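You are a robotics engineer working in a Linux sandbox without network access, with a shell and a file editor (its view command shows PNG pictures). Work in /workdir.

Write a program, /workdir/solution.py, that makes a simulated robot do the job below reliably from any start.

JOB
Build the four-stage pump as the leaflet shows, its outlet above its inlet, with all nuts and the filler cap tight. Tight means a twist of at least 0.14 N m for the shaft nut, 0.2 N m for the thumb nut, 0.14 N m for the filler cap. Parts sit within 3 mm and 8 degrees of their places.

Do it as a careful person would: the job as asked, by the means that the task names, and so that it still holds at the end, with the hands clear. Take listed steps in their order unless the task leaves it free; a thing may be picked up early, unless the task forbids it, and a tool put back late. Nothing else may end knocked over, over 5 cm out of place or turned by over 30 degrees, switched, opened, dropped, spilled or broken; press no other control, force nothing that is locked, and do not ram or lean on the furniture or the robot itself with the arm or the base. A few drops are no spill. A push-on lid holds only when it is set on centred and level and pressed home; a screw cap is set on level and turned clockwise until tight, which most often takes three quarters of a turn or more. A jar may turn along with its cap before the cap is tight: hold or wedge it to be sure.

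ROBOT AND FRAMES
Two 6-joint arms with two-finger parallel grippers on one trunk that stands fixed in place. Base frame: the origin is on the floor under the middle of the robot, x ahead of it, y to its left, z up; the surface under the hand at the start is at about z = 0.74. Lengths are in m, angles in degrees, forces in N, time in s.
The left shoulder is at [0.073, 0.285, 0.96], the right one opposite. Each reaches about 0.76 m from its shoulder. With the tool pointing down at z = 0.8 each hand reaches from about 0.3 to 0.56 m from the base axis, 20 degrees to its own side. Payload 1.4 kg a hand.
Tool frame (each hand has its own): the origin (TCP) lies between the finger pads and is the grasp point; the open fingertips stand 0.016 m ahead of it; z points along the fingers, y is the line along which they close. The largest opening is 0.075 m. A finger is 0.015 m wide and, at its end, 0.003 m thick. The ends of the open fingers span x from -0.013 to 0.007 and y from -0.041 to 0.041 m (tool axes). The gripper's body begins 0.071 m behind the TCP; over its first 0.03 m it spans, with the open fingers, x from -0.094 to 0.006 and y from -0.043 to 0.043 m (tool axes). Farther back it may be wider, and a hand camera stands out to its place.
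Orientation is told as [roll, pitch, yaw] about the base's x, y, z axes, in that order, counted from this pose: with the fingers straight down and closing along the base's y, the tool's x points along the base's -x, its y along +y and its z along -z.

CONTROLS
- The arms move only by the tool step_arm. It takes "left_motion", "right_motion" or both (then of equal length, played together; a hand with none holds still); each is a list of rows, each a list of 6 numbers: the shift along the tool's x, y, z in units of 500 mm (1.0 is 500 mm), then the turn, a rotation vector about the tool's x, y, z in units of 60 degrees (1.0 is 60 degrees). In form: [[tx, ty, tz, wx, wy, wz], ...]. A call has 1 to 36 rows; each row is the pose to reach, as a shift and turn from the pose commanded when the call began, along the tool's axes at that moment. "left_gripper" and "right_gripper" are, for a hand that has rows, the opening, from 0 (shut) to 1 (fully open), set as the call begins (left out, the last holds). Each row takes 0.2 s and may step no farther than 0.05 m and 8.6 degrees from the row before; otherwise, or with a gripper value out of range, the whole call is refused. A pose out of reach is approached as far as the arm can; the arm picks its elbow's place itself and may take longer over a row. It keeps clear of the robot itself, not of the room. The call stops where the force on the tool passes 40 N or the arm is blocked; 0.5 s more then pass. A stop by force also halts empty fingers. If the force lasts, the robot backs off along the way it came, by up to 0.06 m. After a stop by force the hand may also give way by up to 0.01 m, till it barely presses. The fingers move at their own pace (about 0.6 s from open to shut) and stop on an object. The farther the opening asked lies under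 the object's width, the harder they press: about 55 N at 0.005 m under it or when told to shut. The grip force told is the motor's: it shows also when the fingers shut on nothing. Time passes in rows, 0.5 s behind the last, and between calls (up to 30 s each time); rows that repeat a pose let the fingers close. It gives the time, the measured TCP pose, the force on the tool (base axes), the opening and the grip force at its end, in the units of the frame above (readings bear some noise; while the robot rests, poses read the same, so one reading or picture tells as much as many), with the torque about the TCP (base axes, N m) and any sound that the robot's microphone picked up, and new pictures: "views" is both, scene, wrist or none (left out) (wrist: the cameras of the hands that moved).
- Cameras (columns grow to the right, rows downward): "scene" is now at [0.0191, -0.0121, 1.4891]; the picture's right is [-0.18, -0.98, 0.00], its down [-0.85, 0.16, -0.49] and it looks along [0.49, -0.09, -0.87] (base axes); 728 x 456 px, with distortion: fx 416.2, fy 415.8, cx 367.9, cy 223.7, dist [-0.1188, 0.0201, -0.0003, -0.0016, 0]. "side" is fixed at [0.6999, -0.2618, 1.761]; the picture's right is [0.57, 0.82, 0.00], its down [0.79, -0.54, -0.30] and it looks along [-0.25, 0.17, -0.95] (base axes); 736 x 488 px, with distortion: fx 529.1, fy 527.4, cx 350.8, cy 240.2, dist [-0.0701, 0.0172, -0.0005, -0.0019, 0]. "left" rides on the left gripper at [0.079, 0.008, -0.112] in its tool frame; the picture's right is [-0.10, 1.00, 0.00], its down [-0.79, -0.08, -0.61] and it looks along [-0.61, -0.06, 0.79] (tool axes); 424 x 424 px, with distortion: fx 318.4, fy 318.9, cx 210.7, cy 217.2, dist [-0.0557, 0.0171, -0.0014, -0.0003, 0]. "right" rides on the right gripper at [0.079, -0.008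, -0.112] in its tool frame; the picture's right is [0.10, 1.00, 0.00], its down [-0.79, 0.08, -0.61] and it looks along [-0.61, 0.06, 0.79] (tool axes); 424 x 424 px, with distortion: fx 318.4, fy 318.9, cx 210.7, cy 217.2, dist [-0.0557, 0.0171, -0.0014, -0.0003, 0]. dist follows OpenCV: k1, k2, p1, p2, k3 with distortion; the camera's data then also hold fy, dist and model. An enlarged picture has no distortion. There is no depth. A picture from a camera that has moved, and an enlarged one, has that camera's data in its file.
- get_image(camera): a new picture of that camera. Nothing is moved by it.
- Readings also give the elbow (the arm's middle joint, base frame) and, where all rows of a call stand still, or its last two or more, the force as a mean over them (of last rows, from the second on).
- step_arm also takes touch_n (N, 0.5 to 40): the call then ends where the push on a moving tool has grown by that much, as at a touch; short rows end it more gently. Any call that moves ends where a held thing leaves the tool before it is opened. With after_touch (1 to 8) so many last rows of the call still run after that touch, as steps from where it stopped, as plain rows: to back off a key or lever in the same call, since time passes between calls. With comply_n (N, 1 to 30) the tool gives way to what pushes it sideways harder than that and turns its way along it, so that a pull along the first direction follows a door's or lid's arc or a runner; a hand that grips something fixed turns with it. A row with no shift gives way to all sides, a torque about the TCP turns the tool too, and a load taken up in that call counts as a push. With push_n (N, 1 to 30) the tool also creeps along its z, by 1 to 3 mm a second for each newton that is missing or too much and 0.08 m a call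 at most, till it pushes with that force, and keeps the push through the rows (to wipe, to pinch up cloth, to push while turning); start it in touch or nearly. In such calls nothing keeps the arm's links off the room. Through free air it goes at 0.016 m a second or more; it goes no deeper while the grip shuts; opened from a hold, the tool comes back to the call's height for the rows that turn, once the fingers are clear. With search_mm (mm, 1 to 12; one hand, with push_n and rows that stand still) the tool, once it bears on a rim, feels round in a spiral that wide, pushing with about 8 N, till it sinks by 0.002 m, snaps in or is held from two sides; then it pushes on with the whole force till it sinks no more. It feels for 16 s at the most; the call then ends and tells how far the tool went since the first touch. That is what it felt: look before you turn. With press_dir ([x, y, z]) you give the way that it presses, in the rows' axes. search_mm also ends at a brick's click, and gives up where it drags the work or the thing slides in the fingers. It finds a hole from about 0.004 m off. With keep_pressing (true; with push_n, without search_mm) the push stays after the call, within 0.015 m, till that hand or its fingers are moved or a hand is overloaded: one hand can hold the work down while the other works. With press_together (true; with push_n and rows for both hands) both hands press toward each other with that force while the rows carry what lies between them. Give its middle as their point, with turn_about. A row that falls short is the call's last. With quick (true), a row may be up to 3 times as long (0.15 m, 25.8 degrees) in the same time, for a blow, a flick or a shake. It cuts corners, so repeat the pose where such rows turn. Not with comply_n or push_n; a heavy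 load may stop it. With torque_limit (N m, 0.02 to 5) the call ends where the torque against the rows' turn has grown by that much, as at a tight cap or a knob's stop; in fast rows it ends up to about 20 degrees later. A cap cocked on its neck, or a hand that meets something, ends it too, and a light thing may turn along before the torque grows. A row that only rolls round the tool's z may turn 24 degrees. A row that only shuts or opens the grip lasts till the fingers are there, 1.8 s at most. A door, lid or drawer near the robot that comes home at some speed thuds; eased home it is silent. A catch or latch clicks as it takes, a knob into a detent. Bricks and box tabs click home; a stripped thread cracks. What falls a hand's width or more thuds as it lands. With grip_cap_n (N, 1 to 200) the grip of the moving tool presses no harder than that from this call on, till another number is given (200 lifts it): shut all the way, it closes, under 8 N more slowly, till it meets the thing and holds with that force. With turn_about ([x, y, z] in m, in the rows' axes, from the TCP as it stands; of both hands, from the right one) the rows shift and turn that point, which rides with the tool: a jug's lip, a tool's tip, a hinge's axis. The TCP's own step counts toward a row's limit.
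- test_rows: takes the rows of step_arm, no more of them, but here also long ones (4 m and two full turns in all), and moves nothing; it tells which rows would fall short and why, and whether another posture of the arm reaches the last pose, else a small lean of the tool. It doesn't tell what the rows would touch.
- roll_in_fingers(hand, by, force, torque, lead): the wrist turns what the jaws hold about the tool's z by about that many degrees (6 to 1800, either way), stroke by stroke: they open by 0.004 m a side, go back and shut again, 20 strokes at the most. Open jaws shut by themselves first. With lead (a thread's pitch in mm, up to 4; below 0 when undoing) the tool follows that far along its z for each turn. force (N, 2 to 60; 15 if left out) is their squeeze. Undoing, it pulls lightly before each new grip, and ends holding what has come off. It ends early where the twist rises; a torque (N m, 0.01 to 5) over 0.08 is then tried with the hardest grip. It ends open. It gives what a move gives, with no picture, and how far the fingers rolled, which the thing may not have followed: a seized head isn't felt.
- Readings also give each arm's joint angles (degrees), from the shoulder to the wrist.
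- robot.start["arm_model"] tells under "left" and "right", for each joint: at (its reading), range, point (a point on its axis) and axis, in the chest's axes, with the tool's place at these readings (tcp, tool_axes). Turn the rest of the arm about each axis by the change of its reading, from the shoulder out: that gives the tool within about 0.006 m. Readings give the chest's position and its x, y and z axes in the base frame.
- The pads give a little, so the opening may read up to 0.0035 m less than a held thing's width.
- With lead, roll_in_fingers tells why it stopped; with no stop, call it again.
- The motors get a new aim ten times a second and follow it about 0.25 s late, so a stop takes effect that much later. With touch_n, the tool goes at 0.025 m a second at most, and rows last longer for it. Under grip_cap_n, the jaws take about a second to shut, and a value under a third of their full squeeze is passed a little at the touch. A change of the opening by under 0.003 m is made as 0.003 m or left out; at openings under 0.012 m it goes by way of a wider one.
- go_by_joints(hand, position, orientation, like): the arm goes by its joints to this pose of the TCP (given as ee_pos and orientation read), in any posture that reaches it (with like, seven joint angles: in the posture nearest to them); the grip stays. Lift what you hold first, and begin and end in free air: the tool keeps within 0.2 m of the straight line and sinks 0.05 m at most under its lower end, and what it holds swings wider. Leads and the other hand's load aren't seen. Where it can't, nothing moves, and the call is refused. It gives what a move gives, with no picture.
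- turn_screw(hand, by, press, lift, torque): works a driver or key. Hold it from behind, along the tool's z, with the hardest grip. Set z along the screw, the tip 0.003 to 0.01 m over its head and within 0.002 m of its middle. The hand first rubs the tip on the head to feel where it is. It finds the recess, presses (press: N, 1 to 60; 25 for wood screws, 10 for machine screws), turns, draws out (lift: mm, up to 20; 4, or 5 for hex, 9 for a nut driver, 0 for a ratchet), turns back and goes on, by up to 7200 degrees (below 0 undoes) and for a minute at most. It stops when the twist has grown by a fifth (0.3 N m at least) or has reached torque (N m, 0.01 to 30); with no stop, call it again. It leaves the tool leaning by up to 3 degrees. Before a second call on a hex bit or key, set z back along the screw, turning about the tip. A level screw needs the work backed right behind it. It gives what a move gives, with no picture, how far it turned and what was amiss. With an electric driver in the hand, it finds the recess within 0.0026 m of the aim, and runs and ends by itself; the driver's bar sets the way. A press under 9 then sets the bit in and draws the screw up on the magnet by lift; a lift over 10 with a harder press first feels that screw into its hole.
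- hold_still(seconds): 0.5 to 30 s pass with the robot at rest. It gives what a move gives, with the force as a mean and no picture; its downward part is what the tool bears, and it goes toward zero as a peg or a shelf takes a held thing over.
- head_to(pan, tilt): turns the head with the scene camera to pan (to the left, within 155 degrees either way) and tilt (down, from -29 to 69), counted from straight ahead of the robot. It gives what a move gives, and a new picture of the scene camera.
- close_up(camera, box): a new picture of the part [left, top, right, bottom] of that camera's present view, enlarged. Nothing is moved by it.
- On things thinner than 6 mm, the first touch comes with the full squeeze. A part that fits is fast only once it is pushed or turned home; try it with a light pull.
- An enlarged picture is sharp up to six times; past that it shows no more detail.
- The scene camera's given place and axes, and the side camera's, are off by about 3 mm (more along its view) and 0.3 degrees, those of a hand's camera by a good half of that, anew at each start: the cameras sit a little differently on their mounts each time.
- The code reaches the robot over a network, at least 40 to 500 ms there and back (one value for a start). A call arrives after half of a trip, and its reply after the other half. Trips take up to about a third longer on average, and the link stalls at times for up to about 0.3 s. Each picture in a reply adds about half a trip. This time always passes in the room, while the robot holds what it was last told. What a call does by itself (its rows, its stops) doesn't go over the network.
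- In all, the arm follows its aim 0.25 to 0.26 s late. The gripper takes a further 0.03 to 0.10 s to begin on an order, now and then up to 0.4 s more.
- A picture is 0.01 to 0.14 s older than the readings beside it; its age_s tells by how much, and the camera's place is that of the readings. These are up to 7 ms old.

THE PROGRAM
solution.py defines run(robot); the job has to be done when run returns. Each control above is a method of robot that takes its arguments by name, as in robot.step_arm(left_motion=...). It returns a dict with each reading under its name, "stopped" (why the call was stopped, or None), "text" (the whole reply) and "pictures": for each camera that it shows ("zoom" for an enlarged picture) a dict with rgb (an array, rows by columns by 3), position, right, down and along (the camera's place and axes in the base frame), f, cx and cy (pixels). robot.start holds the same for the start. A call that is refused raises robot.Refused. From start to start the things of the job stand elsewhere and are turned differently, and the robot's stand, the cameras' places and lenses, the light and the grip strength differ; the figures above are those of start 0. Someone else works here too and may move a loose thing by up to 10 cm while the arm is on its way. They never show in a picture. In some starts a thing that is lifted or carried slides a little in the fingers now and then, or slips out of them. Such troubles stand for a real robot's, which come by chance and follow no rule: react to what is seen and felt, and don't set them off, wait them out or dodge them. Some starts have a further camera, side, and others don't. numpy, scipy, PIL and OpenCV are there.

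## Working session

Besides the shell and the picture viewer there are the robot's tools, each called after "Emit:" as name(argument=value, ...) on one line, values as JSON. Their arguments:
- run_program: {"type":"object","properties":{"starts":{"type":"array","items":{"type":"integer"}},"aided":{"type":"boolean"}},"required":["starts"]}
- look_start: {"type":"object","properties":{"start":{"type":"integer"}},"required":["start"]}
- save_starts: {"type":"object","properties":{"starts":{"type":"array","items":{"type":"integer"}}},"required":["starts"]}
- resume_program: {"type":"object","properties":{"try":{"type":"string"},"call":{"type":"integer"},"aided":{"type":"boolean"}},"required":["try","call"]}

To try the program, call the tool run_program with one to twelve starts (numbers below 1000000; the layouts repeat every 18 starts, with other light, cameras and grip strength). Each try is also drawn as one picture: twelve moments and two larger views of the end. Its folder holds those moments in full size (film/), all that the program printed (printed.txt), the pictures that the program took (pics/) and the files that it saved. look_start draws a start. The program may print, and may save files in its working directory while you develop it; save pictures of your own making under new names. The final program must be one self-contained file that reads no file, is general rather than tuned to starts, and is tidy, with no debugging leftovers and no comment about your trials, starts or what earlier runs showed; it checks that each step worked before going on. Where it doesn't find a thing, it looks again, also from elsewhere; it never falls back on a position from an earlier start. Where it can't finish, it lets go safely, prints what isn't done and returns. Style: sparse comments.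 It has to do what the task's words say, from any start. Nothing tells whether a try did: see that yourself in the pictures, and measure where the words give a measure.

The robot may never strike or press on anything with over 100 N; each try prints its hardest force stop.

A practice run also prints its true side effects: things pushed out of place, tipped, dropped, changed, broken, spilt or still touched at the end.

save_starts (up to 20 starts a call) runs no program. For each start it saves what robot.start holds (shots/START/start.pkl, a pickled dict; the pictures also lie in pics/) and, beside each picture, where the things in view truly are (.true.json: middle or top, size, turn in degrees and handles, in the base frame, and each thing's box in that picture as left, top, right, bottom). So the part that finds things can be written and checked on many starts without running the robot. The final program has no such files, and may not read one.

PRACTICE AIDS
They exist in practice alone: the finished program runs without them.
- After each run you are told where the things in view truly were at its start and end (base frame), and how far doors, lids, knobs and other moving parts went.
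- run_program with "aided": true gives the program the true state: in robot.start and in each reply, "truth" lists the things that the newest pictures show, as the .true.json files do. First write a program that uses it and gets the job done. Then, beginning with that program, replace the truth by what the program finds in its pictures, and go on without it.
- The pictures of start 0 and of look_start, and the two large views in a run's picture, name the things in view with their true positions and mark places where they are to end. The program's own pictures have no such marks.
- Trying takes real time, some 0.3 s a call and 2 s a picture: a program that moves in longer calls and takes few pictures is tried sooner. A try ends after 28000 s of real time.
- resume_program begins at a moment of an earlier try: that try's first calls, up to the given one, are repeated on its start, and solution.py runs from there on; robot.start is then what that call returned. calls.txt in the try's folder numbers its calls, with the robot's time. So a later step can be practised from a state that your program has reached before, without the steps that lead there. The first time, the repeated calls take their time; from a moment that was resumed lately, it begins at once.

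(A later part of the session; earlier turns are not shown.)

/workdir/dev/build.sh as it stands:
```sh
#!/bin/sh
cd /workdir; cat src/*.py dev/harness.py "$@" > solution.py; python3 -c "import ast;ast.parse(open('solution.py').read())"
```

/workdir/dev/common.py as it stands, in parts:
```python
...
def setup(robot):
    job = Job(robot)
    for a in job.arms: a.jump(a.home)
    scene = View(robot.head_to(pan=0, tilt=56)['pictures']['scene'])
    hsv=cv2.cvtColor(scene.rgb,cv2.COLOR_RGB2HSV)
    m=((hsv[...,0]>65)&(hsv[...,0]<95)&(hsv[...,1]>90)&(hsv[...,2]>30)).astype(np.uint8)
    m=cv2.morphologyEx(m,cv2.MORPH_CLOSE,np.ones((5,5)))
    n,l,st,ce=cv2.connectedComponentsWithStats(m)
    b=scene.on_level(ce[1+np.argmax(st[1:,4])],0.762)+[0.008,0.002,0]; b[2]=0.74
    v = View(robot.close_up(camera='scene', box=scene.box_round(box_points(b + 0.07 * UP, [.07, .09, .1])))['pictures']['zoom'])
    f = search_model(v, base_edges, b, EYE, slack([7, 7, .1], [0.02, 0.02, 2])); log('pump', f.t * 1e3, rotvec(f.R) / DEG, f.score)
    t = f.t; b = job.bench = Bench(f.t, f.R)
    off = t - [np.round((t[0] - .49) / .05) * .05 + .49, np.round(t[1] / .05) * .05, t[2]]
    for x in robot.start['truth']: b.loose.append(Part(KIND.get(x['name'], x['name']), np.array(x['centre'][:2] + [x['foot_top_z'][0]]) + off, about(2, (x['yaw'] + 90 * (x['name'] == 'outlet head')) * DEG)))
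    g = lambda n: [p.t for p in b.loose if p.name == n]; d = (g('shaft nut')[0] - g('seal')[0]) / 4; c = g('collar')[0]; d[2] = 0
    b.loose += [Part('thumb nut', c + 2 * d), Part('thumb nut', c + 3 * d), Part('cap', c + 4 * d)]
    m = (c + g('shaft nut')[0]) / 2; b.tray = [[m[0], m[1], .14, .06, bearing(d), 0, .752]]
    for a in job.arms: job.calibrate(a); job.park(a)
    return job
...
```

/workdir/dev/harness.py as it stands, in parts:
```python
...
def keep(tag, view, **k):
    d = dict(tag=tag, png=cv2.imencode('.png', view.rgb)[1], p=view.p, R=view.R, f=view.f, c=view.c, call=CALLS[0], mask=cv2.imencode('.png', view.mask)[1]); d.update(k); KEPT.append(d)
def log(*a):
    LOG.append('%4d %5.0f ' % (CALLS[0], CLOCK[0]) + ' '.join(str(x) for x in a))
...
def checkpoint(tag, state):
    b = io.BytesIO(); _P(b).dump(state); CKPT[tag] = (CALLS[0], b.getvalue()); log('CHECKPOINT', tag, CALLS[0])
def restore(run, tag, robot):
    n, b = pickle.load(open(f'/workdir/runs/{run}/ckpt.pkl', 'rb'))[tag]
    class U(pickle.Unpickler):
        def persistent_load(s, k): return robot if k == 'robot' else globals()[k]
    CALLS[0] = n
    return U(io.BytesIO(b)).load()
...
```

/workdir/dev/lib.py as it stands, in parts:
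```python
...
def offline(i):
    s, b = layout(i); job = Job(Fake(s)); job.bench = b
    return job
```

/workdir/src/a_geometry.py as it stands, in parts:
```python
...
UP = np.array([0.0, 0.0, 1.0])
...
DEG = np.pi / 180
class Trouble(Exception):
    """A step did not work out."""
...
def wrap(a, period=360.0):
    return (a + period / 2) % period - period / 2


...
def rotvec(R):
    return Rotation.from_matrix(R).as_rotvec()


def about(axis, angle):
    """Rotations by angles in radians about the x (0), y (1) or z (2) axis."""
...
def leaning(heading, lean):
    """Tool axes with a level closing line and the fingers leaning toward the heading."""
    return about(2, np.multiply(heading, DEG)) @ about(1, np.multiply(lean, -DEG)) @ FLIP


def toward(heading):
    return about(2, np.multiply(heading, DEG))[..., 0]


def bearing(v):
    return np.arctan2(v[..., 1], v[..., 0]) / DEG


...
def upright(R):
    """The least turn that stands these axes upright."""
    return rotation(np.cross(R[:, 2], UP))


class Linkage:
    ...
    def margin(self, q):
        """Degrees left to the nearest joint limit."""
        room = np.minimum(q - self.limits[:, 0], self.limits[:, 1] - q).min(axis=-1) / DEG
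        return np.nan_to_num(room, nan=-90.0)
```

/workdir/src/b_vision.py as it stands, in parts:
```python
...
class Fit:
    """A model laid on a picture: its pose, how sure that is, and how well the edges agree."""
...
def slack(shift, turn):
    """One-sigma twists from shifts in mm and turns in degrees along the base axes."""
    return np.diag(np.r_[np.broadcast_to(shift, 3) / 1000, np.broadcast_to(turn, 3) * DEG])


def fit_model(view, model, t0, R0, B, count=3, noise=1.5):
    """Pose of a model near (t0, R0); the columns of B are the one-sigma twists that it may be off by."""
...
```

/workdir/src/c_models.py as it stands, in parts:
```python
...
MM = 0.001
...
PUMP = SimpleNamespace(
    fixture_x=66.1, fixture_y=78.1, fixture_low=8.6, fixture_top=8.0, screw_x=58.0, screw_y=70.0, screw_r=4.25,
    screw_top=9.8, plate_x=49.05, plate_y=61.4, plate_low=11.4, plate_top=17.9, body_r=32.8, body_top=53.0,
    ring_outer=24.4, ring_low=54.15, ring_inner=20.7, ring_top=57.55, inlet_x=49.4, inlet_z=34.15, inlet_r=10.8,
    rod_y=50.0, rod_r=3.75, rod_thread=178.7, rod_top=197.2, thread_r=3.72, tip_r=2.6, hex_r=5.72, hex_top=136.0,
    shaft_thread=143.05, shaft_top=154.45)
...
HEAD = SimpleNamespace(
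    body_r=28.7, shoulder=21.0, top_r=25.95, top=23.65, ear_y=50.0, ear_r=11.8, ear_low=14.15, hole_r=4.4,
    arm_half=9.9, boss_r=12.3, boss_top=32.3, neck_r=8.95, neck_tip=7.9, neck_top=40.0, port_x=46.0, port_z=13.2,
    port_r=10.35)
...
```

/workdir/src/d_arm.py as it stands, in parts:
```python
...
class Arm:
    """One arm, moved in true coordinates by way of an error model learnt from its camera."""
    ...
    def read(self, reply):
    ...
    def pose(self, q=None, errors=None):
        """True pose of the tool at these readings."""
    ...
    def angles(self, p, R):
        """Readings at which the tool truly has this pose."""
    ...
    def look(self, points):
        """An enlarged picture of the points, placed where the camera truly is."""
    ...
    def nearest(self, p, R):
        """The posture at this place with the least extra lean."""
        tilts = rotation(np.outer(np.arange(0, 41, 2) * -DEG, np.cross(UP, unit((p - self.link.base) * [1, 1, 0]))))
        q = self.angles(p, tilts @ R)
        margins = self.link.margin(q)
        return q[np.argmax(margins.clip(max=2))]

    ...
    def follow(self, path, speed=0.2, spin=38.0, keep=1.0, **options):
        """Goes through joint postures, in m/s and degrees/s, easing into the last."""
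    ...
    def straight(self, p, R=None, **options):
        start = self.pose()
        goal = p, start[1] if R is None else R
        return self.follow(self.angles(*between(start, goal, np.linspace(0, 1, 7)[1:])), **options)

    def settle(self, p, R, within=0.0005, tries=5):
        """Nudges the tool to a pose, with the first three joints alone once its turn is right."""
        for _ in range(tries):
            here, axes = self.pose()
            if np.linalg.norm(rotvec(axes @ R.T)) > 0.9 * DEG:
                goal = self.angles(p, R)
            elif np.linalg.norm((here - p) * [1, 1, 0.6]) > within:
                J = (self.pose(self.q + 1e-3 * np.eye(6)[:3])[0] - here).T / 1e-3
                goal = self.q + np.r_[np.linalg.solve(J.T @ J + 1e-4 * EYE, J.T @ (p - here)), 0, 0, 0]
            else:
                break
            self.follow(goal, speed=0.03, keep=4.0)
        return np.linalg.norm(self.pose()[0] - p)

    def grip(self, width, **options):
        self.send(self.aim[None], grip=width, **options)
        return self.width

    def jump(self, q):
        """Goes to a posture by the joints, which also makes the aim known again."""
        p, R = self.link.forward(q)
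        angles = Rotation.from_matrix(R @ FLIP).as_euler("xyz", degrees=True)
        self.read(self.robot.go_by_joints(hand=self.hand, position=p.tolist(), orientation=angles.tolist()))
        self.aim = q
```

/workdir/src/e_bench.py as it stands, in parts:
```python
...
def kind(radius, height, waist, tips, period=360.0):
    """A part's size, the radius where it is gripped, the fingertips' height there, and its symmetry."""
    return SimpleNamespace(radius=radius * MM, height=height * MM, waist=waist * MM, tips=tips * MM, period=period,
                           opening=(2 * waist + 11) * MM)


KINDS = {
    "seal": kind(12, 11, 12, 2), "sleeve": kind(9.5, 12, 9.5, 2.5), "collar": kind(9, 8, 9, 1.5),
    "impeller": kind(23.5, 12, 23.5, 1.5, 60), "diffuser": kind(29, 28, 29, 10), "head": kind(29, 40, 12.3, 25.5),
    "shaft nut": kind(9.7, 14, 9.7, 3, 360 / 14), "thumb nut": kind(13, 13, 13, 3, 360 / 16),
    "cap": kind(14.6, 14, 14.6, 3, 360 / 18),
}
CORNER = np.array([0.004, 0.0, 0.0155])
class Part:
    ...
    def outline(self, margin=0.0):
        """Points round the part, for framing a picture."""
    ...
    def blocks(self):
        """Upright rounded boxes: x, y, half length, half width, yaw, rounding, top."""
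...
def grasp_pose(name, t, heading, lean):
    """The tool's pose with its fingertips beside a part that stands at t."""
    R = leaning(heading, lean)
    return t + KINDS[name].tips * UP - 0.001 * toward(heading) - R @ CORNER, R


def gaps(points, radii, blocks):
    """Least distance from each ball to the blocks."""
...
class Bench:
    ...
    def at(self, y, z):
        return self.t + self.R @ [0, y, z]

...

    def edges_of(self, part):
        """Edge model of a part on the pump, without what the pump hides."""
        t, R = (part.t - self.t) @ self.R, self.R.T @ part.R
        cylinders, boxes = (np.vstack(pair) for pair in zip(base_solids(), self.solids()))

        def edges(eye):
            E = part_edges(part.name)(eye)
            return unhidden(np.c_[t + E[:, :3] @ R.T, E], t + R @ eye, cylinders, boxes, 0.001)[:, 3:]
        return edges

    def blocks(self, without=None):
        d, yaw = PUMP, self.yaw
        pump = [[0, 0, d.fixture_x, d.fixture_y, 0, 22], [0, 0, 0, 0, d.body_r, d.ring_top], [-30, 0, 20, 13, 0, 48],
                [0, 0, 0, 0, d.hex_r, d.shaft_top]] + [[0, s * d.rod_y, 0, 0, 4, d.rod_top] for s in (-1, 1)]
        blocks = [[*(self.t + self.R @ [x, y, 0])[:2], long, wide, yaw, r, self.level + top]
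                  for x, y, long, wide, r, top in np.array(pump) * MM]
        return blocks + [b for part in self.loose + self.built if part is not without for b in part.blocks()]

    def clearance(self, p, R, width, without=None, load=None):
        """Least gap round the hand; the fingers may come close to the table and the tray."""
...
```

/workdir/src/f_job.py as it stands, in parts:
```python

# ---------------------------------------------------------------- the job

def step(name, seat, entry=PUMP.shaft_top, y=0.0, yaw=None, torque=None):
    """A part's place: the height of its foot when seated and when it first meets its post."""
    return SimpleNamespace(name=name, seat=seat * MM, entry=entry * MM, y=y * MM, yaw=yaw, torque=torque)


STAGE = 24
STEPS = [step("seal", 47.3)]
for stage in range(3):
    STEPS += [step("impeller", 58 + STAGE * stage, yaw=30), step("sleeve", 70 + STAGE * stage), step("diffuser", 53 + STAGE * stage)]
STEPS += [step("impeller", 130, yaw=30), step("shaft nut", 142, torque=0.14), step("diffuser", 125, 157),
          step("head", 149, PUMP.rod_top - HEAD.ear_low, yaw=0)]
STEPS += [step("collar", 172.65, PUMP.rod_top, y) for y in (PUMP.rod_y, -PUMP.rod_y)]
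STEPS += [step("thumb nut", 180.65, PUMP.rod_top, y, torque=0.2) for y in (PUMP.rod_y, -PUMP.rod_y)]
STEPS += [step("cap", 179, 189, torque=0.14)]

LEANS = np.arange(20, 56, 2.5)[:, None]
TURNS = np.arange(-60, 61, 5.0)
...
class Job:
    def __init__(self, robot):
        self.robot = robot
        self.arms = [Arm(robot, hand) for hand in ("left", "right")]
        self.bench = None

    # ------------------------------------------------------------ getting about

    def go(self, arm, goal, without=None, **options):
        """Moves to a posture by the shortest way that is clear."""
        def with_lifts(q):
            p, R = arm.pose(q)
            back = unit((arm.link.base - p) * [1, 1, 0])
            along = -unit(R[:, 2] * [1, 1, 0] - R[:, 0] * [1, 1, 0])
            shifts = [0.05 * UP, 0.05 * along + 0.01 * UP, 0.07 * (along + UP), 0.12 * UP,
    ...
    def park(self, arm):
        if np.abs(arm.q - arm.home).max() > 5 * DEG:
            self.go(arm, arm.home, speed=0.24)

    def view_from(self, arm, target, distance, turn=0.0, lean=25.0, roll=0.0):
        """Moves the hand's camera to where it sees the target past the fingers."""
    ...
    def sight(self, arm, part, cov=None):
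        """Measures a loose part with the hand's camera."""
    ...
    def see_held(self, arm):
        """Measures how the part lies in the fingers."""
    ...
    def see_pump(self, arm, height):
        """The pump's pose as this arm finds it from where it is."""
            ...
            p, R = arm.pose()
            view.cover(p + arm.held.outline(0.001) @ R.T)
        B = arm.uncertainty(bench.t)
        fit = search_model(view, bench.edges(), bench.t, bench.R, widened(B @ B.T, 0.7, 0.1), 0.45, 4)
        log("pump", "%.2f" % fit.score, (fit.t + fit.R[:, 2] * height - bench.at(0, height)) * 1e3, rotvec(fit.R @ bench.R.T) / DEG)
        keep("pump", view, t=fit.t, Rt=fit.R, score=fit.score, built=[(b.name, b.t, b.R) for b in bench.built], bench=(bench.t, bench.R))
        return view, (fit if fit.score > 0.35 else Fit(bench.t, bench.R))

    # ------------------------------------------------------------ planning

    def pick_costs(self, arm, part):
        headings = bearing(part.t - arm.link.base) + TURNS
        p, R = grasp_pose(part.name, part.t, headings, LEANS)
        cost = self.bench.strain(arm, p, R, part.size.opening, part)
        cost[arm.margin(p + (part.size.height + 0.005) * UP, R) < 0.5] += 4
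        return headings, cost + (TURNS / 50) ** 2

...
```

```bash
cd /workdir; git init -q 2>/dev/null; git add -A src dev >/dev/null 2>&1; git -c user.name=x -c user.email=x commit -qm wip 2>/dev/null; cp src/f_job.py /tmp/f_job_old.py; rm src/f_job.py
python3 - <<'E'
import re
s=open('/workdir/src/e_bench.py').read()
s=s.replace('''                           opening=(2 * waist + 11) * MM)''','''                           opening=(2 * waist + 11) * MM, release=(2 * waist + (6 if waist > 20 else 11)) * MM,
                           squeeze=(2 * waist - 8) * MM)''')
s=s.replace('kind(29, 28, 29, 10)','kind(29, 28, 29, 17)').replace('kind(9.7, 14, 9.7, 3, 360 / 14)','kind(9.7, 14, 9.7, 4, 360 / 14)')
s=s.replace('''    "seal": kind(12, 11, 12, 2), "sleeve": kind(9.5, 12, 9.5, 2.5), "collar": kind(9, 8, 9, 1.5),''','''    "seal": kind(12, 11, 12, 2), "sleeve": kind(9.5, 12, 9.5, 2.5), "collar": kind(9, 8, 9, 1.5),''')
open('/workdir/src/e_bench.py','w').write(s)
E
cat > src/f_plan.py <<'E'


# ---------------------------------------------------------------- the steps and how to reach them

def step(name, seat, post=PUMP.shaft_top, y=0.0, yaw=None, thread=0.0, torque=None):
    """A part's place: its foot's height when seated, when it meets its post, and when it meets the thread."""
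    return SimpleNamespace(name=name, seat=seat * MM, entry=post * MM, rest=(seat + thread) * MM, y=y * MM, yaw=yaw,
                           torque=torque)


def leaflet_steps():
    steps = [step("seal", 47.3)]
    for rise in (0, 24, 48):
        steps += [step("impeller", 58 + rise, yaw=30), step("sleeve", 70 + rise), step("diffuser", 53 + rise)]
    steps += [step("impeller", 130, yaw=30), step("shaft nut", 142, thread=8, torque=0.25), step("diffuser", 125, 157),
              step("head", 149, PUMP.rod_top - HEAD.ear_low, yaw=0)]
    steps += [step("collar", 172.65, PUMP.rod_top, s * PUMP.rod_y) for s in (1, -1)]
    steps += [step("thumb nut", 180.65, PUMP.rod_top, s * PUMP.rod_y, thread=12, torque=0.35) for s in (1, -1)]
    return steps + [step("cap", 181.3, 189, thread=3, torque=0.25)]


STEPS = leaflet_steps()
LEANS = np.arange(20, 58, 2.5)[:, None]
HEADINGS = np.arange(-130, 131, 5.0)
HOVER = 0.01


def longest_run(flags):
    """First and last index of the longest run of true flags."""
    edges = np.flatnonzero(np.diff(np.r_[0, flags, 0])).reshape(-1, 2)
    first, end = edges[np.argmax(edges[:, 1] - edges[:, 0])] if len(edges) else (0, 1)
    return first, end - 1


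class Planner:
    """Weighs arms, leans and headings; costs are tables of lean by heading."""

    def __init__(self, bench, arms):
        self.bench, self.arms = bench, arms
        self.headings = bench.yaw + HEADINGS

    def grip_costs(self, arm, part, spot=None):
        """Cost of having the fingers round a part where it stands, or at another spot."""
        t = part.t if spot is None else spot
        askew = self.headings - bearing(t - arm.link.base)
        near = np.abs(askew) < (80 if part.name == "head" else 65)
        p, R = grasp_pose(part.name, t, self.headings[near], LEANS)
        cost = np.full((len(LEANS), len(askew)), np.inf)
        cost[:, near] = self.bench.strain(arm, p, R, part.size.opening, part)
        cost[:, near] += 4 * (arm.margin(p + (part.size.height + 0.005) * UP, R) < 0.5)
        return cost + (askew / 50) ** 2

    def place_costs(self, arm, place):
        """Cost of bringing a part onto its post, and the height down to which the hand can take it."""
        size, bench = KINDS[place.name], self.bench
        lowest = np.full((len(LEANS), len(HEADINGS)), np.inf)
        going = np.ones(lowest.shape, bool) & (np.abs(self.headings - bearing(bench.t - arm.link.base)) < 70)
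        cost = np.where(going, 0.0, np.inf)
        for z in np.linspace(place.entry + HOVER, place.rest, 3 + int((place.entry - place.rest) / 0.012)):
            strain = np.full(lowest.shape, np.inf)
            p, R = grasp_pose(place.name, bench.at(place.y, z), self.headings, LEANS)
            strain[going] = bench.strain(arm, p[going], R[going], size.release, least=0.001)
            needed = z > place.entry - 0.035
            going &= strain < (np.inf if needed else 3.2)
            lowest[going] = z
            if needed:
                cost = np.maximum(cost, strain)
        fall = (lowest - place.rest) * (250 if place.name == "diffuser" else 50)
        return cost + fall + (HEADINGS / 45) ** 2, lowest

    def pairing(self, arm, part, first, second, turn):
        """The best lean, and headings at both ends that turn the part by as much as asked."""
        cost = first[:, :, None] + second[:, None, :] + (LEANS[..., None] - 20) / 40
        excess = np.zeros(cost.shape[1:]) if turn is None else wrap(HEADINGS - HEADINGS[:, None] - turn, part.size.period)
        cost[:, np.abs(excess) > 2.501] = np.inf
        i, j, k = np.unravel_index(cost.argmin(), cost.shape)
        return SimpleNamespace(cost=cost[i, j, k], arm=arm, part=part, lean=LEANS[i, 0], turn=turn, cell=(i, k),
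                               pick=self.headings[j] + excess[j, k], place=self.headings[k], spot=None)

    def turn_for(self, part, place):
        return None if place.yaw is None else self.bench.yaw + place.yaw - part.yaw

    def direct(self, place, parts, arms):
        """The best way of one of these parts straight to its place."""
        plans = []
        for arm in arms:
            costs, lowest = self.place_costs(arm, place)
            for part in parts:
                plans.append(self.pairing(arm, part, self.grip_costs(arm, part), costs, self.turn_for(part, place)))
                plans[-1].lowest = lowest[plans[-1].cell]
        return min(plans, key=lambda plan: plan.cost)

    def free_spots(self, part):
        """Roomy places on the table near the robot."""
        bench = self.bench
        x, y = np.meshgrid(np.arange(0.36, 0.58, 0.03), np.arange(-0.33, 0.34, 0.03))
        spots = np.c_[x.ravel(), y.ravel(), np.full(x.size, bench.level)]
        room = gaps(spots, np.ptp(part.outline(), axis=0)[:2].max() / 2, bench.blocks(part) + bench.tray)
        chosen = []
        for k in np.argsort(-room.clip(max=0.06) + 0.05 * np.linalg.norm(spots - bench.t + [0.05, 0, 0], axis=1)):
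            if room[k] > 0.02 and all(np.linalg.norm(spots[k] - other) > 0.055 for other in chosen):
                chosen.append(spots[k])
        return chosen[:14]

    def staged(self, place, part):
        """The best first leg of a way that sets the part down and takes it anew."""
        picks = {arm: self.grip_costs(arm, part) for arm in self.arms}
        places = {arm: self.place_costs(arm, place)[0] for arm in self.arms}
        whole = self.turn_for(part, place) if part.name == "head" else None
        best, least = None, np.inf
        for spot in self.free_spots(part):
            there = {arm: self.grip_costs(arm, part, spot) for arm in self.arms}
            for turn in [None] if whole is None else np.arange(-120, 121, 30.0):
                first = min((self.pairing(arm, part, picks[arm], there[arm], turn) for arm in self.arms), key=lambda plan: plan.cost)
                rest = None if whole is None else whole - turn
                total = first.cost + min(self.pairing(arm, part, there[arm], places[arm], rest).cost for arm in self.arms)
                if total < least:
                    best, least, first.spot = first, total, spot
        return best, least

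    def best(self, place, parts):
        plan = self.direct(place, parts, self.arms)
        least = plan.cost - 1.5
        for part in parts if plan.cost > 7 else []:
            leg, total = self.staged(place, part)
            if total < least:
                plan, least = leg, total
        return plan

    def refined(self, plan, place):
        """The plan made anew for the part as the hand's camera has found it."""
        arm, part = plan.arm, plan.part
        if plan.spot is None:
            return self.direct(place, [part], [arm])
        leg = self.pairing(arm, part, self.grip_costs(arm, part), self.grip_costs(arm, part, plan.spot), plan.turn)
        leg.spot = plan.spot
        return leg

    def turning_room(self, arm, place, leans):
        """Which headings leave room for the hand all the way down a thread."""
        free = True
        for z in (place.rest + 0.003, place.seat):
            p, R = grasp_pose(place.name, self.bench.at(place.y, z), self.headings, leans)
            gap = self.bench.clearance(p + 0.003 * UP, R, KINDS[place.name].opening)
            free = free & (arm.margin(p, R) > 3) & (gap > 0.005)
        return free

    def strokes(self, place, at_hand):
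        """The arm, lean and headings with the longest stroke for turning a nut."""
        options = []
        for arm in self.arms:
            for lean, free in zip(LEANS[:, 0], self.turning_room(arm, place, LEANS)):
                first, last = self.headings[list(longest_run(free))]
                middle = np.clip(self.bench.yaw, first + 75, last - 75) if last - first > 150 else (first + last) / 2
                half = min(last - first, 150) / 2
                options.append((2 * half * (1 if arm is at_hand else 0.75) - lean / 2, arm, lean, middle + half, middle - half))
        return max(options, key=lambda option: option[0])[1:]
E
cat > /tmp/p.py <<'E'
exec(open('/workdir/dev/lib.py').read())
for i in map(int,sys.argv[1:]):
    job=offline(i); b=job.bench; t0=time.time(); P=Planner(b,job.arms); out=[]
    for place in STEPS:
        for k in range(3):
            parts=[p for p in b.loose if p.name==place.name]
            plan=P.best(place,parts); part=plan.part
            if not np.isfinite(plan.cost): out.append('%s NONE %s'%(place.name[:4],part.t[:2])); break
            if plan.spot is None:
                out.append('%s %s%.0f L%.0f/%.0f f%.0f'%(place.name[:4],plan.arm.hand[0],plan.cost,plan.lean,plan.place,(plan.lowest-place.rest)*1e3)); break
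            out.append('[%s%.0f>%.2f,%.2f]'%(plan.arm.hand[0],plan.cost,*plan.spot[:2])); part.t=plan.spot; part.R=about(2,(plan.place-plan.pick)*DEG)@part.R
        if place.torque:
            a,l,hi,lo=P.strokes(place,plan.arm); out[-1]+=' {%s L%.0f %.0f..%.0f}'%(a.hand[0],l,hi,lo)
        b.loose.remove(part); b.built.append(Part(place.name,b.at(place.y,place.seat)))
    print('layout',i,b.t[:2],'%.0fs'%(time.time()-t0),'; '.join(out))
E
cat > src/h_job.py <<'E'
class Job:
    def __init__(self, robot):
        self.robot = robot
        self.arms = [Arm(robot, hand) for hand in ("left", "right")]
E
(python3 /tmp/p.py 0 1 2 3 4 5 6 7 8 > /tmp/o1 2>&1 & python3 /tmp/p.py 9 10 11 12 13 14 15 16 17 > /tmp/o2 2>&1; wait); cat /tmp/o1 /tmp/o2
```

```text
layout 0 [ 0.49 -0.05] 4s seal l2 L50/0 f12; impe r6 L20/80 f43; slee r2 L20/0 f10; diff r4 L58/0 f0; impe r4 L20/75 f21; slee r1 L20/0 f0; diff r4 L58/0 f0; impe r3 L20/70 f0; slee r1 L20/0 f0; diff r3 L55/0 f0; impe r4 L40/0 f0; shaf r1 L20/0 f0 {r L20 105..-45}; diff l3 L28/-55 f0; head l0 L32/-5 f0; coll l4 L25/0 f0; coll r4 L20/0 f0; thum r1 L25/0 f0 {r L48 105..-35}; thum r1 L20/0 f0 {r L25 100..-50}; cap r1 L20/0 f0 {r L40 105..-45}
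layout 1 [0.49 0.  ] 4s seal l2 L50/0 f12; impe r6 L22/70 f43; slee r2 L20/0 f10; diff r4 L58/0 f0; impe r4 L20/75 f21; slee r1 L20/0 f0; diff l4 L58/0 f0; impe l3 L20/-70 f0; slee r1 L20/0 f0; diff l2 L22/-60 f0; impe r6 L40/0 f0; shaf r1 L20/0 f0 {r L28 100..-30}; diff l2 L22/-50 f0; head l0 L28/5 f0; coll l4 L20/0 f0; coll r4 L20/0 f0; thum l1 L40/0 f0 {l L48 45..-105}; thum r1 L20/0 f0 {r L48 105..-45}; cap r1 L22/5 f0 {r L45 105..-35}
layout 2 [0.49 0.05] 4s seal l2 L50/0 f12; impe l6 L20/-80 f43; slee l2 L20/0 f10; diff l4 L58/0 f0; impe r6 L50/0 f31; slee r2 L28/0 f10; diff l4 L58/0 f0; impe r5 L50/0 f10; slee r2 L28/0 f9; diff l2 L22/-60 f0; impe r4 L40/0 f0; shaf r1 L28/5 f0 {l L20 45..-105}; diff l3 L25/-55 f0; head l4 L35/35 f0; coll l4 L20/0 f0; coll l4 L22/-10 f0; thum l0 L20/0 f0 {l L25 50..-100}; thum l1 L30/0 f0 {l L48 35..-105}; cap r2 L30/10 f0 {r L52 105..-25}
layout 3 [0.49 0.1 ] 5s seal l2 L50/0 f12; impe l6 L22/-70 f43; slee l2 L20/0 f10; diff r4 L58/0 f0; impe r6 L50/0 f31; slee l1 L20/0 f0; diff r4 L58/0 f0; impe r5 L42/0 f19; slee l2 L30/0 f9; diff l2 L22/-60 f0; impe r6 L40/0 f0; shaf r1 L35/10 f0 {l L20 65..-85}; diff l3 L22/-50 f0; [l1>0.45,0.30]; head l1 L20/25 f0; coll l4 L20/0 f0; coll l4 L20/0 f0; thum l0 L20/0 f0 {l L20 60..-90}; thum l0 L22/0 f0 {l L48 45..-105}; cap l2 L32/0 f0 {l L20 50..-100}
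layout 4 [0.49 0.1 ] 4s seal r2 L50/0 f12; impe l6 L20/-80 f43; slee r2 L45/0 f10; diff l4 L58/0 f0; impe l4 L20/-75 f21; slee l2 L28/0 f10; diff r4 L58/0 f0; impe l4 L50/0 f10; slee l2 L30/0 f9; diff l2 L22/-60 f0; impe r4 L40/0 f0; shaf r1 L35/10 f0 {l L20 65..-85}; diff l2 L22/-50 f0; head r1 L52/-5 f0; coll l4 L20/0 f0; coll l4 L20/0 f0; thum l0 L22/0 f0 {l L20 60..-90}; thum l1 L32/0 f0 {l L48 45..-105}; cap r2 L40/5 f0 {l L20 50..-100}
layout 5 [0.49 0.15] 4s seal l2 L50/0 f12; impe r7 L50/0 f53; slee l2 L20/0 f10; diff l4 L58/0 f0; impe r6 L50/0 f31; slee l1 L20/0 f0; diff l4 L58/0 f0; impe l5 L50/0 f10; slee l2 L22/0 f9; diff l2 L22/-60 f0; impe r5 L48/5 f0; shaf l1 L32/0 f0 {l L20 75..-75}; diff l2 L22/-50 f0; [r1>0.57,-0.24]; head r1 L52/5 f0; coll l4 L20/0 f0; coll l4 L20/0 f0; thum l0 L20/0 f0 {l L20 70..-80}; thum l0 L20/0 f0 {l L25 50..-100}; cap l1 L28/0 f0 {l L20 65..-85}
layout 6 [0.49 0.05] 4s seal l2 L50/0 f12; impe l6 L20/-80 f43; slee r2 L45/0 f10; diff l4 L58/0 f0; impe r6 L50/0 f31; slee r2 L28/0 f10; diff r4 L58/0 f0; impe r5 L25/60 f19; slee r2 L28/0 f9; diff l2 L22/-60 f0; impe r5 L40/0 f0; shaf r1 L28/5 f0 {l L20 45..-105}; diff l2 L22/-50 f0; head l2 L25/20 f0; coll l4 L20/0 f0; coll l4 L25/0 f0; thum l1 L30/0 f0 {l L25 50..-100}; thum r1 L25/0 f0 {r L48 105..-35}; cap r2 L30/10 f0 {r L52 105..-25}
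layout 7 [0.39 0.15] 4s seal l2 L50/0 f12; impe l6 L20/-80 f43; slee l1 L20/0 f10; diff l4 L58/0 f0; impe l4 L20/-75 f21; slee l1 L20/0 f0; diff l4 L58/0 f0; impe l4 L20/-70 f0; slee l1 L20/0 f0; diff l2 L22/-60 f0; impe r4 L40/0 f0; shaf l1 L25/0 f0 {l L20 75..-75}; diff l2 L22/-50 f0; head r1 L38/10 f0; coll l4 L20/0 f0; coll l4 L20/0 f0; thum l0 L20/0 f0 {l L20 75..-75}; thum l0 L20/0 f0 {l L20 75..-75}; cap l1 L22/0 f0 {l L20 75..-75}
layout 8 [0.59 0.05] 4s seal l2 L50/0 f12; impe r7 L50/0 f53; slee l2 L45/0 f10; diff r4 L58/0 f0; [r0>0.36,-0.00]; impe l6 L50/0 f31; slee r2 L45/5 f10; diff l4 L58/0 f0; impe r4 L50/0 f10; slee r2 L45/5 f9; diff l3 L55/0 f0; impe r5 L45/5 f0; shaf r2 L45/5 f0 {l L45 30..-30}; diff l3 L55/0 f0; head l1 L38/-5 f0; coll l4 L30/-15 f0; coll l5 L40/-10 f0; thum l1 L40/0 f0 {l L58 40..-85}; thum r1 L42/5 f0 {r L55 80..-20}; cap r2 L48/5 f0 {l L58 35..-85}
layout 9 [0.54 0.05] 4s seal r2 L50/0 f12; impe l7 L50/0 f53; slee r2 L45/0 f10; diff r4 L58/0 f0; impe r7 L40/0 f41; slee l2 L32/0 f10; diff l4 L58/0 f0; impe r5 L40/0 f19; slee r2 L35/10 f9; diff l3 L55/0 f0; [l2>0.57,0.21]; impe l4 L40/0 f0; shaf r1 L35/10 f0 {l L28 25..-80}; diff l3 L28/-55 f0; head l5 L32/-70 f0; coll l4 L22/0 f0; coll l5 L32/-5 f0; thum l1 L38/0 f0 {l L55 50..-95}; thum r1 L32/5 f0 {r L55 95..-30}; cap r2 L38/10 f0 {r L58 95..-20}
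layout 10 [0.49 0.1 ] 4s seal l2 L50/0 f12; impe l6 L20/-80 f43; slee l2 L20/0 f10; diff l4 L58/0 f0; impe r6 L50/0 f31; slee l1 L20/0 f0; diff l4 L58/0 f0; impe r4 L50/0 f10; slee l2 L25/0 f9; diff l2 L22/-60 f0; impe r4 L40/0 f0; shaf r1 L35/10 f0 {l L20 65..-85}; diff r3 L55/0 f0; head l0 L20/-5 f0; coll l4 L20/0 f0; coll l4 L20/0 f0; thum l0 L20/0 f0 {l L20 60..-90}; thum l0 L20/0 f0 {l L48 45..-105}; cap l1 L28/0 f0 {l L20 50..-100}
layout 11 [0.49 0.  ] 4s seal l2 L50/0 f12; impe r6 L22/70 f43; slee r2 L20/0 f10; diff r4 L58/0 f0; impe r4 L20/75 f21; slee r1 L20/0 f0; diff l4 L58/0 f0; impe r3 L20/70 f0; slee r1 L20/0 f0; diff l2 L22/-60 f0; impe l4 L40/0 f0; shaf r1 L20/0 f0 {r L28 100..-30}; diff l2 L22/-50 f0; head l0 L28/0 f0; coll l4 L20/0 f0; coll r4 L20/0 f0; thum l1 L32/0 f0 {l L48 45..-105}; thum r1 L20/0 f0 {r L48 105..-45}; cap r1 L22/5 f0 {r L45 105..-35}
layout 12 [0.49 0.1 ] 4s seal l2 L50/0 f12; impe l6 L20/-80 f43; slee l2 L20/0 f10; diff r4 L58/0 f0; impe r6 L50/0 f31; slee l2 L28/0 f10; diff l4 L58/0 f0; impe r5 L40/0 f19; slee l2 L32/0 f9; diff l2 L22/-60 f0; impe r4 L40/0 f0; shaf r1 L35/10 f0 {l L20 65..-85}; diff r3 L55/0 f0; head l3 L25/35 f0; coll l4 L20/0 f0; coll l4 L20/0 f0; thum l0 L20/0 f0 {l L20 60..-90}; thum l1 L28/0 f0 {l L48 45..-105}; cap l2 L40/0 f0 {l L20 50..-100}
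layout 13 [0.49 0.05] 6s seal l2 L50/0 f12; impe r7 L50/0 f53; slee l2 L20/0 f10; diff r4 L58/0 f0; impe l6 L28/-80 f10; slee r2 L28/0 f10; diff l4 L58/0 f0; impe r5 L25/60 f19; slee r2 L28/0 f9; diff l2 L22/-60 f0; impe r4 L40/0 f0; shaf r1 L28/5 f0 {l L20 45..-105}; diff r3 L55/0 f0; head l0 L22/5 f0; coll l4 L20/0 f0; coll l4 L25/0 f0; thum l0 L22/0 f0 {l L25 50..-100}; thum l1 L32/0 f0 {l L48 35..-105}; cap r2 L30/10 f0 {r L52 105..-25}
layout 14 [0.54 0.  ] 3s seal r2 L50/0 f12; impe r7 L50/0 f53; slee r2 L45/0 f10; diff r4 L58/0 f0; impe r6 L50/0 f31; slee r2 L30/0 f10; diff l4 L58/0 f0; impe r5 L42/0 f19; slee r2 L28/10 f9; diff l3 L55/0 f0; impe r4 L40/0 f0; shaf r1 L28/10 f0 {r L28 60..5}; diff l3 L55/0 f0; head r0 L35/5 f0; coll l4 L28/0 f0; coll r4 L28/0 f0; thum l1 L42/0 f0 {l L50 40..-95}; thum r1 L28/0 f0 {r L50 95..-40}; cap r2 L32/0 f0 {r L52 95..-30}
layout 15 [0.49 0.05] 5s seal l2 L50/0 f12; impe l6 L20/-80 f43; slee l2 L20/0 f10; diff r4 L58/0 f0; impe r6 L50/0 f31; slee r2 L28/0 f10; diff r4 L58/0 f0; impe r4 L50/0 f10; slee r2 L28/0 f9; diff l2 L22/-60 f0; impe r4 L40/0 f0; shaf r1 L28/0 f0 {l L20 45..-105}; diff l3 L25/-55 f0; [l1>0.36,0.18]; head l1 L22/10 f0; coll l4 L20/0 f0; coll l4 L25/0 f0; thum l0 L20/0 f0 {l L25 50..-100}; thum l1 L30/0 f0 {l L48 35..-105}; cap r2 L30/10 f0 {r L52 105..-25}
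layout 16 [0.49 0.15] 4s seal l2 L50/0 f12; impe r7 L50/0 f53; slee l2 L20/0 f10; diff r4 L58/0 f0; impe r6 L50/0 f31; slee l1 L20/0 f0; diff r4 L58/0 f0; impe r4 L50/0 f10; slee l2 L25/0 f9; diff l2 L22/-60 f0; impe r5 L48/5 f0; shaf l1 L38/0 f0 {l L20 75..-75}; diff l4 L22/-50 f0; [l1>0.42,0.33]; head l1 L20/30 f0; coll l4 L20/0 f0; coll l4 L20/0 f0; thum l0 L20/0 f0 {l L20 70..-80}; thum l0 L20/0 f0 {l L25 50..-100}; cap l2 L32/0 f0 {l L20 65..-85}
layout 17 [0.59 0.1 ] 7s seal l2 L50/0 f12; [r0>0.36,-0.00]; impe l7 L50/0 f53; slee l2 L45/0 f10; diff l4 L58/0 f0; [r0>0.36,-0.00]; impe l6 L50/0 f31; slee l2 L30/0 f10; diff l4 L58/0 f0; impe l4 L50/0 f10; slee l2 L38/0 f9; diff l3 L55/0 f0; impe r7 L52/10 f0; shaf r2 L50/15 f0 {l L28 10..-50}; diff r4 L58/0 f0; head r1 L58/5 f0; coll l4 L28/0 f0; coll l5 L35/-10 f0; thum l1 L28/0 f0 {l L52 50..-80}; thum l1 L35/-10 f0 {l L58 35..-85}; cap l2 L38/0 f0 {l L55 40..-85}
```

```bash
cd /workdir; python3 - <<'E'
s=open('/workdir/src/e_bench.py').read()
s=s.replace('''    return t + KINDS[name].tips * UP - 0.001 * toward(heading) - R @ CORNER, R''','''    short = (3.1 - 0.06 * np.asarray(lean, float)[..., None]) * MM
    return t + KINDS[name].tips * UP - short * toward(heading) - R @ CORNER, R''')
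open('/workdir/src/e_bench.py','w').write(s)
s=open('/workdir/src/f_plan.py').read()
s=s.replace('- lean / 2, arm','- lean, arm')
open('/workdir/src/f_plan.py','w').write(s)
old=open('/tmp/f_job_old.py').read()
a=old.index('    # ------------------------------------------------------------ getting about'); b=old.index('    # ------------------------------------------------------------ planning')
new='''

# ---------------------------------------------------------------- the job

PITCH = 0.00125


def widened(cov, shift, turn):
    return np.linalg.cholesky(cov + slack(shift, turn) ** 2)


class Job:
    def __init__(self, robot):
        self.robot = robot
        self.arms = [Arm(robot, hand) for hand in ("left", "right")]
        self.bench = self.planner = None

''' + old[a:b] + '''    def see_on_post(self, arm, place, heights):
        """The pump as found from here, and the height of a part's foot on its post, if it is near one of these."""
        size = KINDS[place.name]
        _, pump = self.see_pump(arm, min(max(heights) + 0.02, 0.17))
        yaws = [place.yaw] if place.yaw is not None else np.arange(0, size.period, 7) if place.torque else [0]
        guesses = [Part(place.name, pump.t + pump.R @ [0, place.y, z], pump.R @ about(2, yaw * DEG)) for z in heights for yaw in yaws]
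        view = arm.look(np.vstack([part.outline(0.008) for part in guesses]))
        fit = Fit(pump.t, pump.R)
        for part in guesses:
            fit = max(fit, fit_model(view, self.bench.edges_of(part, pump), part.t, part.R, slack([0.6, 0.6, 2], [1, 1, 3])),
                      key=lambda fit: fit.score)
            if fit.score > 0.6:
                break
        t = (fit.t - pump.t) @ pump.R
        log("on post", place.name, "%.2f" % fit.score, t * 1e3, rotvec(fit.R) / DEG)
        keep("post", view, name=place.name, t=fit.t, Rt=fit.R, score=fit.score)
        return pump, (t[2] if fit.score > 0.35 else None)

    # ------------------------------------------------------------ handling

    def hover(self, plan):
        arm, part = plan.arm, plan.part
        for other in self.arms:
            if other is not arm:
                self.park(other)
        p, R = grasp_pose(part.name, part.t, plan.pick, plan.lean)
        self.go(arm, arm.nearest(p + (part.size.height + 0.035) * UP, R), grip=0.075)
        return self.sight(arm, part)

    def pick(self, plan, cov):
        arm, part, size = plan.arm, plan.part, plan.part.size
        p, R = grasp_pose(part.name, part.t, plan.pick, plan.lean)
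        self.go(arm, arm.nearest(p + (size.height - size.tips + 0.008) * UP, R), speed=0.08, grip=size.opening)
        self.sight(arm, part, cov)
        p, R = grasp_pose(part.name, part.t, plan.pick, plan.lean)
        arm.settle(*arm.pose(arm.nearest(p + (size.height - size.tips + 0.004) * UP, R)), within=0.0015)
        arm.straight(p, R, speed=0.04)
        miss = arm.settle(p, R)
        arm.grip(size.squeeze)
        log("gripped", part.name, "miss %.1f" % (miss * 1e3), "width %.1f" % (arm.width * 1e3), (arm.pose()[0] - p) * 1e3, arm.force)
        if not arm.holds(size):
            raise Trouble("the fingers missed the %s" % part.name)
        p, R = arm.pose()
        arm.held = Part(part.name, (part.t - p) @ R * [1, 0, 1], R.T @ part.R)
        self.bench.loose.remove(part)
        arm.follow(arm.nearest(p + 0.025 * UP, R), speed=0.06)

    def carrying(self, arm, t, heading, yaw=None):
        """The tool's pose that has the held part upright at t."""
        held = arm.held
        R = leaning(heading, np.arctan2(-held.R[0, 2], -held.R[2, 2]) / DEG)
        R = upright(R @ held.R) @ R
        if yaw is not None:
            R = about(2, wrap(yaw - bearing((R @ held.R)[:, 0]), held.size.period) * DEG) @ R
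        return t - R @ held.t, R

    def let_go(self, arm, width):
        arm.grip(width)
        arm.held = None

    def set_down(self, arm, spot, heading):
        self.go(arm, arm.angles(*self.carrying(arm, spot + 0.015 * UP, heading)))
        self.see_held(arm)
        for z in (0.005, 0.001, -0.003, -0.006):
            p, R = self.carrying(arm, spot + z * UP, heading)
            arm.straight(p, R, speed=0.03)
            if arm.pose()[0][2] > p[2] + 0.002:
                break
        p, R = arm.pose()
        part = Part(arm.held.name, p + R @ arm.held.t, upright(R @ arm.held.R) @ R @ arm.held.R)
        log("set down", part.name, (part.t - spot) * 1e3)
        self.let_go(arm, part.size.opening)
        self.bench.loose.append(part)
        arm.follow(arm.nearest(p + (part.size.height + 0.01) * UP, R), speed=0.06)

    def fetch(self, place):
        """Takes a part in a grip that suits its place, setting it down on the way if need be."""
        for _ in range(4):
            plan = self.planner.best(place, [part for part in self.bench.loose if part.name == place.name])
            if not np.isfinite(plan.cost):
                raise Trouble("the %s is out of reach" % place.name)
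            cov = self.hover(plan)
            plan = self.planner.refined(plan, place)
            log("plan", place.name, plan.arm.hand, {k: np.round(v, 3).tolist() for k, v in vars(plan).items() if k not in ("arm", "part", "cell", "turn") and v is not None})
            if np.isfinite(plan.cost):
                self.pick(plan, cov)
                if plan.spot is None:
                    return plan
                self.set_down(plan.arm, plan.spot, plan.place)
        raise Trouble("there is no good grip on the %s" % place.name)

    # ------------------------------------------------------------ putting parts on

    def line_up(self, arm, place, heading):
        """Brings the held part right over its post; gives the tool's pose for each height and turn of the part."""
        pump = Fit(self.bench.t, self.bench.R)

        def pose_at(z, turn=0.0):
            yaw = None if place.yaw is None else bearing(pump.R[:, 0]) + place.yaw + turn
            return self.carrying(arm, pump.t + pump.R @ [0, place.y, z], heading + turn, yaw)

        self.go(arm, arm.angles(*pose_at(place.entry + HOVER)))
        for _ in range(3):
            self.see_held(arm)
            _, pump = self.see_pump(arm, place.entry - 0.02)
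            goal = pose_at(place.entry + 0.004)
            if np.linalg.norm(arm.pose()[0] - goal[0]) < 0.0012:
                break
            arm.straight(*goal, speed=0.03)
            miss = arm.settle(*goal)
            log("lined up %.1f" % (miss * 1e3))
        return pose_at

    def wiggle(self, arm, pose_at, z, radius, twist):
        """Rubs round in a circle while bearing lightly down."""
        path = []
        for angle in np.arange(30, 721, 30):
            size = min(1, angle / 120, (720 - angle) / 120)
            p, R = pose_at(z, twist * size * np.sin(angle * DEG / 2))
            path.append(arm.angles(p + radius * size * toward(angle), R))
        arm.follow(path, speed=0.01, spin=12)

    def lower(self, arm, place, pose_at, goal):
        """Lowers the held part along its post, easing it past what it catches on; gives the height reached."""
        def height():
            return goal + arm.pose()[0][2] - pose_at(goal)[0][2]

        marks = np.r_[place.entry - np.array([0.003, 0.01, 0.018, 0.026, 0.045]), place.seat + np.array([0.02, 0.01])]
        last = goal - (0.002 if goal < place.rest + 0.001 else 0)
        for z in sorted(marks[(marks > goal + 0.003) & (marks < place.entry)], reverse=True) + [last]:
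            arm.straight(*pose_at(z), speed=0.03)
            log("lower %.1f" % (z * 1e3), (arm.pose()[0] - pose_at(z)[0]) * 1e3, arm.force)
            for radius, twist in ((0.0015, 4), (0.003, 10), (0, 0)):
                if height() < max(z, goal) + 0.0025:
                    break
                if not radius:
                    return height()
                self.wiggle(arm, pose_at, max(z, height() - 0.004), radius, twist * (place.name == "impeller"))
                arm.straight(*pose_at(z), speed=0.03)
                log("wiggled", (arm.pose()[0] - pose_at(z)[0]) * 1e3, arm.force)
        return height()

    def put_on(self, place):
        plan = self.fetch(place)
        arm = plan.arm
        for _ in range(3):
            pose_at = self.line_up(arm, place, plan.place)
            z = self.lower(arm, place, pose_at, plan.lowest)
            if z < max(place.entry - 0.004, place.rest + 0.0025):
                break
            arm.straight(*pose_at(place.entry + HOVER), speed=0.04)
        else:
            raise Trouble("the %s does not go onto its post" % place.name)
        if place.torque:
            free = self.planner.turning_room(arm, place, plan.lean)[:plan.cell[1]][::-1]
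            turn = min(90, 5 * np.argmin(np.r_[free, False]))
            log("first turn", turn, "z %.1f" % (z * 1e3))
            arm.follow([arm.angles(*pose_at(z - 0.0015, -a)) for a in np.linspace(0, turn, 10)[1:]], spin=30, torque_limit=place.torque)
        self.let_go(arm, KINDS[place.name].release)
        return arm

    def inspect(self, arm, place):
        """Height of a part on its post, seen from the front; None if it is not there."""
        heights = np.arange(place.seat, place.entry, 0.005)
        for turn, distance in ((0, 0.2), (25 * arm.side, 0.22)):
            self.view_from(arm, self.bench.at(place.y, place.seat + 0.02), distance, turn, 30)
            for guesses in (heights[:3], heights[3:]):
                z = self.see_on_post(arm, place, guesses)[1] if len(guesses) else None
                if z is not None:
                    return z
        return None

    def press_home(self, arm, place, z):
        """Bears on a hanging part on both sides of its post and rubs it down."""
        size, bench = KINDS[place.name], self.bench
        width, top = {"diffuser": (0.03, size.height), "impeller": (0.022, 0.009), "head": (0.036, HEAD.top * MM)}.get(
            place.name, (0.013, size.height))
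        headings, leans = self.planner.headings, np.arange(20, 66, 2.5)[:, None]

        def bearing_on(pump, z, heading, lean):
            R = leaning(heading, lean)
            return pump.t + pump.R @ [0, place.y, z + top] - R @ CORNER, R

        cost = sum(bench.strain(arm, *bearing_on(bench, height, headings, leans), width, least=-0.002) for height in (z, place.seat))
        i, k = np.unravel_index((cost + (HEADINGS / 30) ** 2 + leans / 40).argmin(), cost.shape)
        if not np.isfinite(cost[i, k]):
            raise Trouble("the %s hangs out of reach" % place.name)
        self.go(arm, arm.angles(*bearing_on(bench, z + 0.012, headings[k], leans[i, 0])), grip=width + 0.012)
        _, pump = self.see_pump(arm, z + 0.04)

        def pose_at(z, turn=0.0):
            return bearing_on(pump, z, headings[k] + turn, leans[i, 0])

        arm.settle(*pose_at(z + 0.004), within=0.001)
        arm.grip(width)
        self.wiggle(arm, pose_at, z - 0.003, 0.002, 10 * (place.name == "impeller"))
        arm.straight(*pose_at(max(place.seat - 0.002, z - 0.008)), speed=0.02)
        arm.straight(*pose_at(z + 0.01), speed=0.05, grip=width + 0.012)

    def tighten(self, at_hand, place, z):
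        """Turns a nut down stroke by stroke, until two strokes in a row stop at its torque."""
        size, bench = KINDS[place.name], self.bench
        arm, lean, first, last = self.planner.strokes(place, at_hand)
        log("strokes", arm.hand, lean, first, last)
        if arm is not at_hand:
            self.park(at_hand)
        headings = np.linspace(last, first, 3)
        posts = np.tile(bench.at(place.y, place.seat), (3, 1))

        def pose_at(z, heading):
            post = [np.interp(heading, headings, axis) for axis in posts.T]
            return grasp_pose(place.name, post + (z - place.seat) * UP, heading, lean)

        def swing(z, start, end, **options):
            return arm.follow([arm.angles(*pose_at(z, a)) for a in np.linspace(start, end, 16)[1:]], **options)

        for k, heading in enumerate(headings):
            if k:
                swing(z + 0.02, headings[k - 1], heading)
            else:
                self.go(arm, arm.nearest(*pose_at(z + 0.02, heading)), grip=size.opening)
            _, pump = self.see_pump(arm, min(z, 0.17))
            posts[k] = pump.t + pump.R @ [0, place.y, place.seat]
        arm.straight(*pose_at(z, first), speed=0.04)

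        stops, turned, idle = 0, 0.0, 0.0
        while turned < 720 + 1.5 * 360 * (place.rest - place.seat) / PITCH:
            if idle == 0 or idle > 500 or stops:
                pump, seen = self.see_on_post(arm, place, [z])
                posts[2] = pump.t + pump.R @ [0, place.y, place.seat]
                z, idle = seen or z, 1.0
                arm.settle(*pose_at(z, first), within=0.0012, tries=2)
            arm.grip(size.squeeze)
            if not arm.holds(size):
                raise Trouble("the fingers missed the %s" % place.name)
            free = swing(z - 0.0015, first, last, spin=40 if z > place.seat + 0.0012 else 25, torque_limit=place.torque)
            heading = bearing(-arm.pose()[1][:, 0])
            log("stroke z %.1f" % (z * 1e3), "to %.0f" % heading, free, (arm.pose()[0] - pose_at(z, heading)[0]) * 1e3, arm.force, arm.torque, arm.width)
            turned, idle = turned + first - heading, idle + first - heading
            z = max(z - (first - heading) / 360 * PITCH, place.seat)
            arm.grip(size.opening)
            stops = 0 if free else stops + 1
            if stops > 1 and first - heading < 30 or stops > 4:
                break
            swing(z, heading, first, spin=42)
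        return arm, stops > 1
'''
open('/workdir/src/h_job.py','w').write(new)
s=open('/workdir/src/d_arm.py').read()
s=s.replace('''    def jump(self, q):''','''    def holds(self, size):
        return abs(self.width - 2 * size.waist + 0.001) < 0.004

    def jump(self, q):''')
s=s.replace("def settle(self, p, R, within=0.0005, tries=5)","def settle(self, p, R, within=0.0007, tries=4)").replace("self.follow(goal, speed=0.03, keep=4.0)","self.follow(goal, speed=0.012, keep=4.0)")
open('/workdir/src/d_arm.py','w').write(s)
s=open('/workdir/src/e_bench.py').read()
s=s.replace('''    def edges_of(self, part):
        """Edge model of a part on the pump, without what the pump hides."""
        t, R = (part.t - self.t) @ self.R, self.R.T @ part.R''','''    def edges_of(self, part, pump):
        """Edge model of a part on the pump, without what the pump hides."""
        t, R = (part.t - pump.t) @ pump.R, pump.R.T @ part.R''')
open('/workdir/src/e_bench.py','w').write(s)
E
sed -i 's/    for a in job.arms: job.calibrate(a); job.park(a)/    job.planner = Planner(b, job.arms)\n    for a in job.arms: job.calibrate(a); job.park(a)/' dev/common.py
cat > /tmp/main.py <<'E'
def main(robot):
    job, plan, pump, z = restore('019_start0', 'stopped', robot)
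    b = job.bench; job.planner = Planner(b, job.arms); arm = plan.arm
    job.let_go(arm, .03); b.built.append(Part('shaft nut', b.at(0, .142)))
    log([(p.name, p.t) for p in b.loose])
    for n in range(12, 16):
        place = STEPS[n]
        arm = job.put_on(place)
        z = job.inspect(arm, place)
        if z is not None and z > place.seat + .002:
            job.press_home(arm, place, z); z = job.inspect(arm, place)
        b.built.append(Part(place.name, b.at(place.y, place.seat), b.R))
        checkpoint(n, job)
    place = STEPS[16]
    arm = job.put_on(place)
    z = job.inspect(arm, place)
    checkpoint('on', (job, arm, z))
E
dev/build.sh dev/common.py /tmp/main.py
```

```text
(no output)
```

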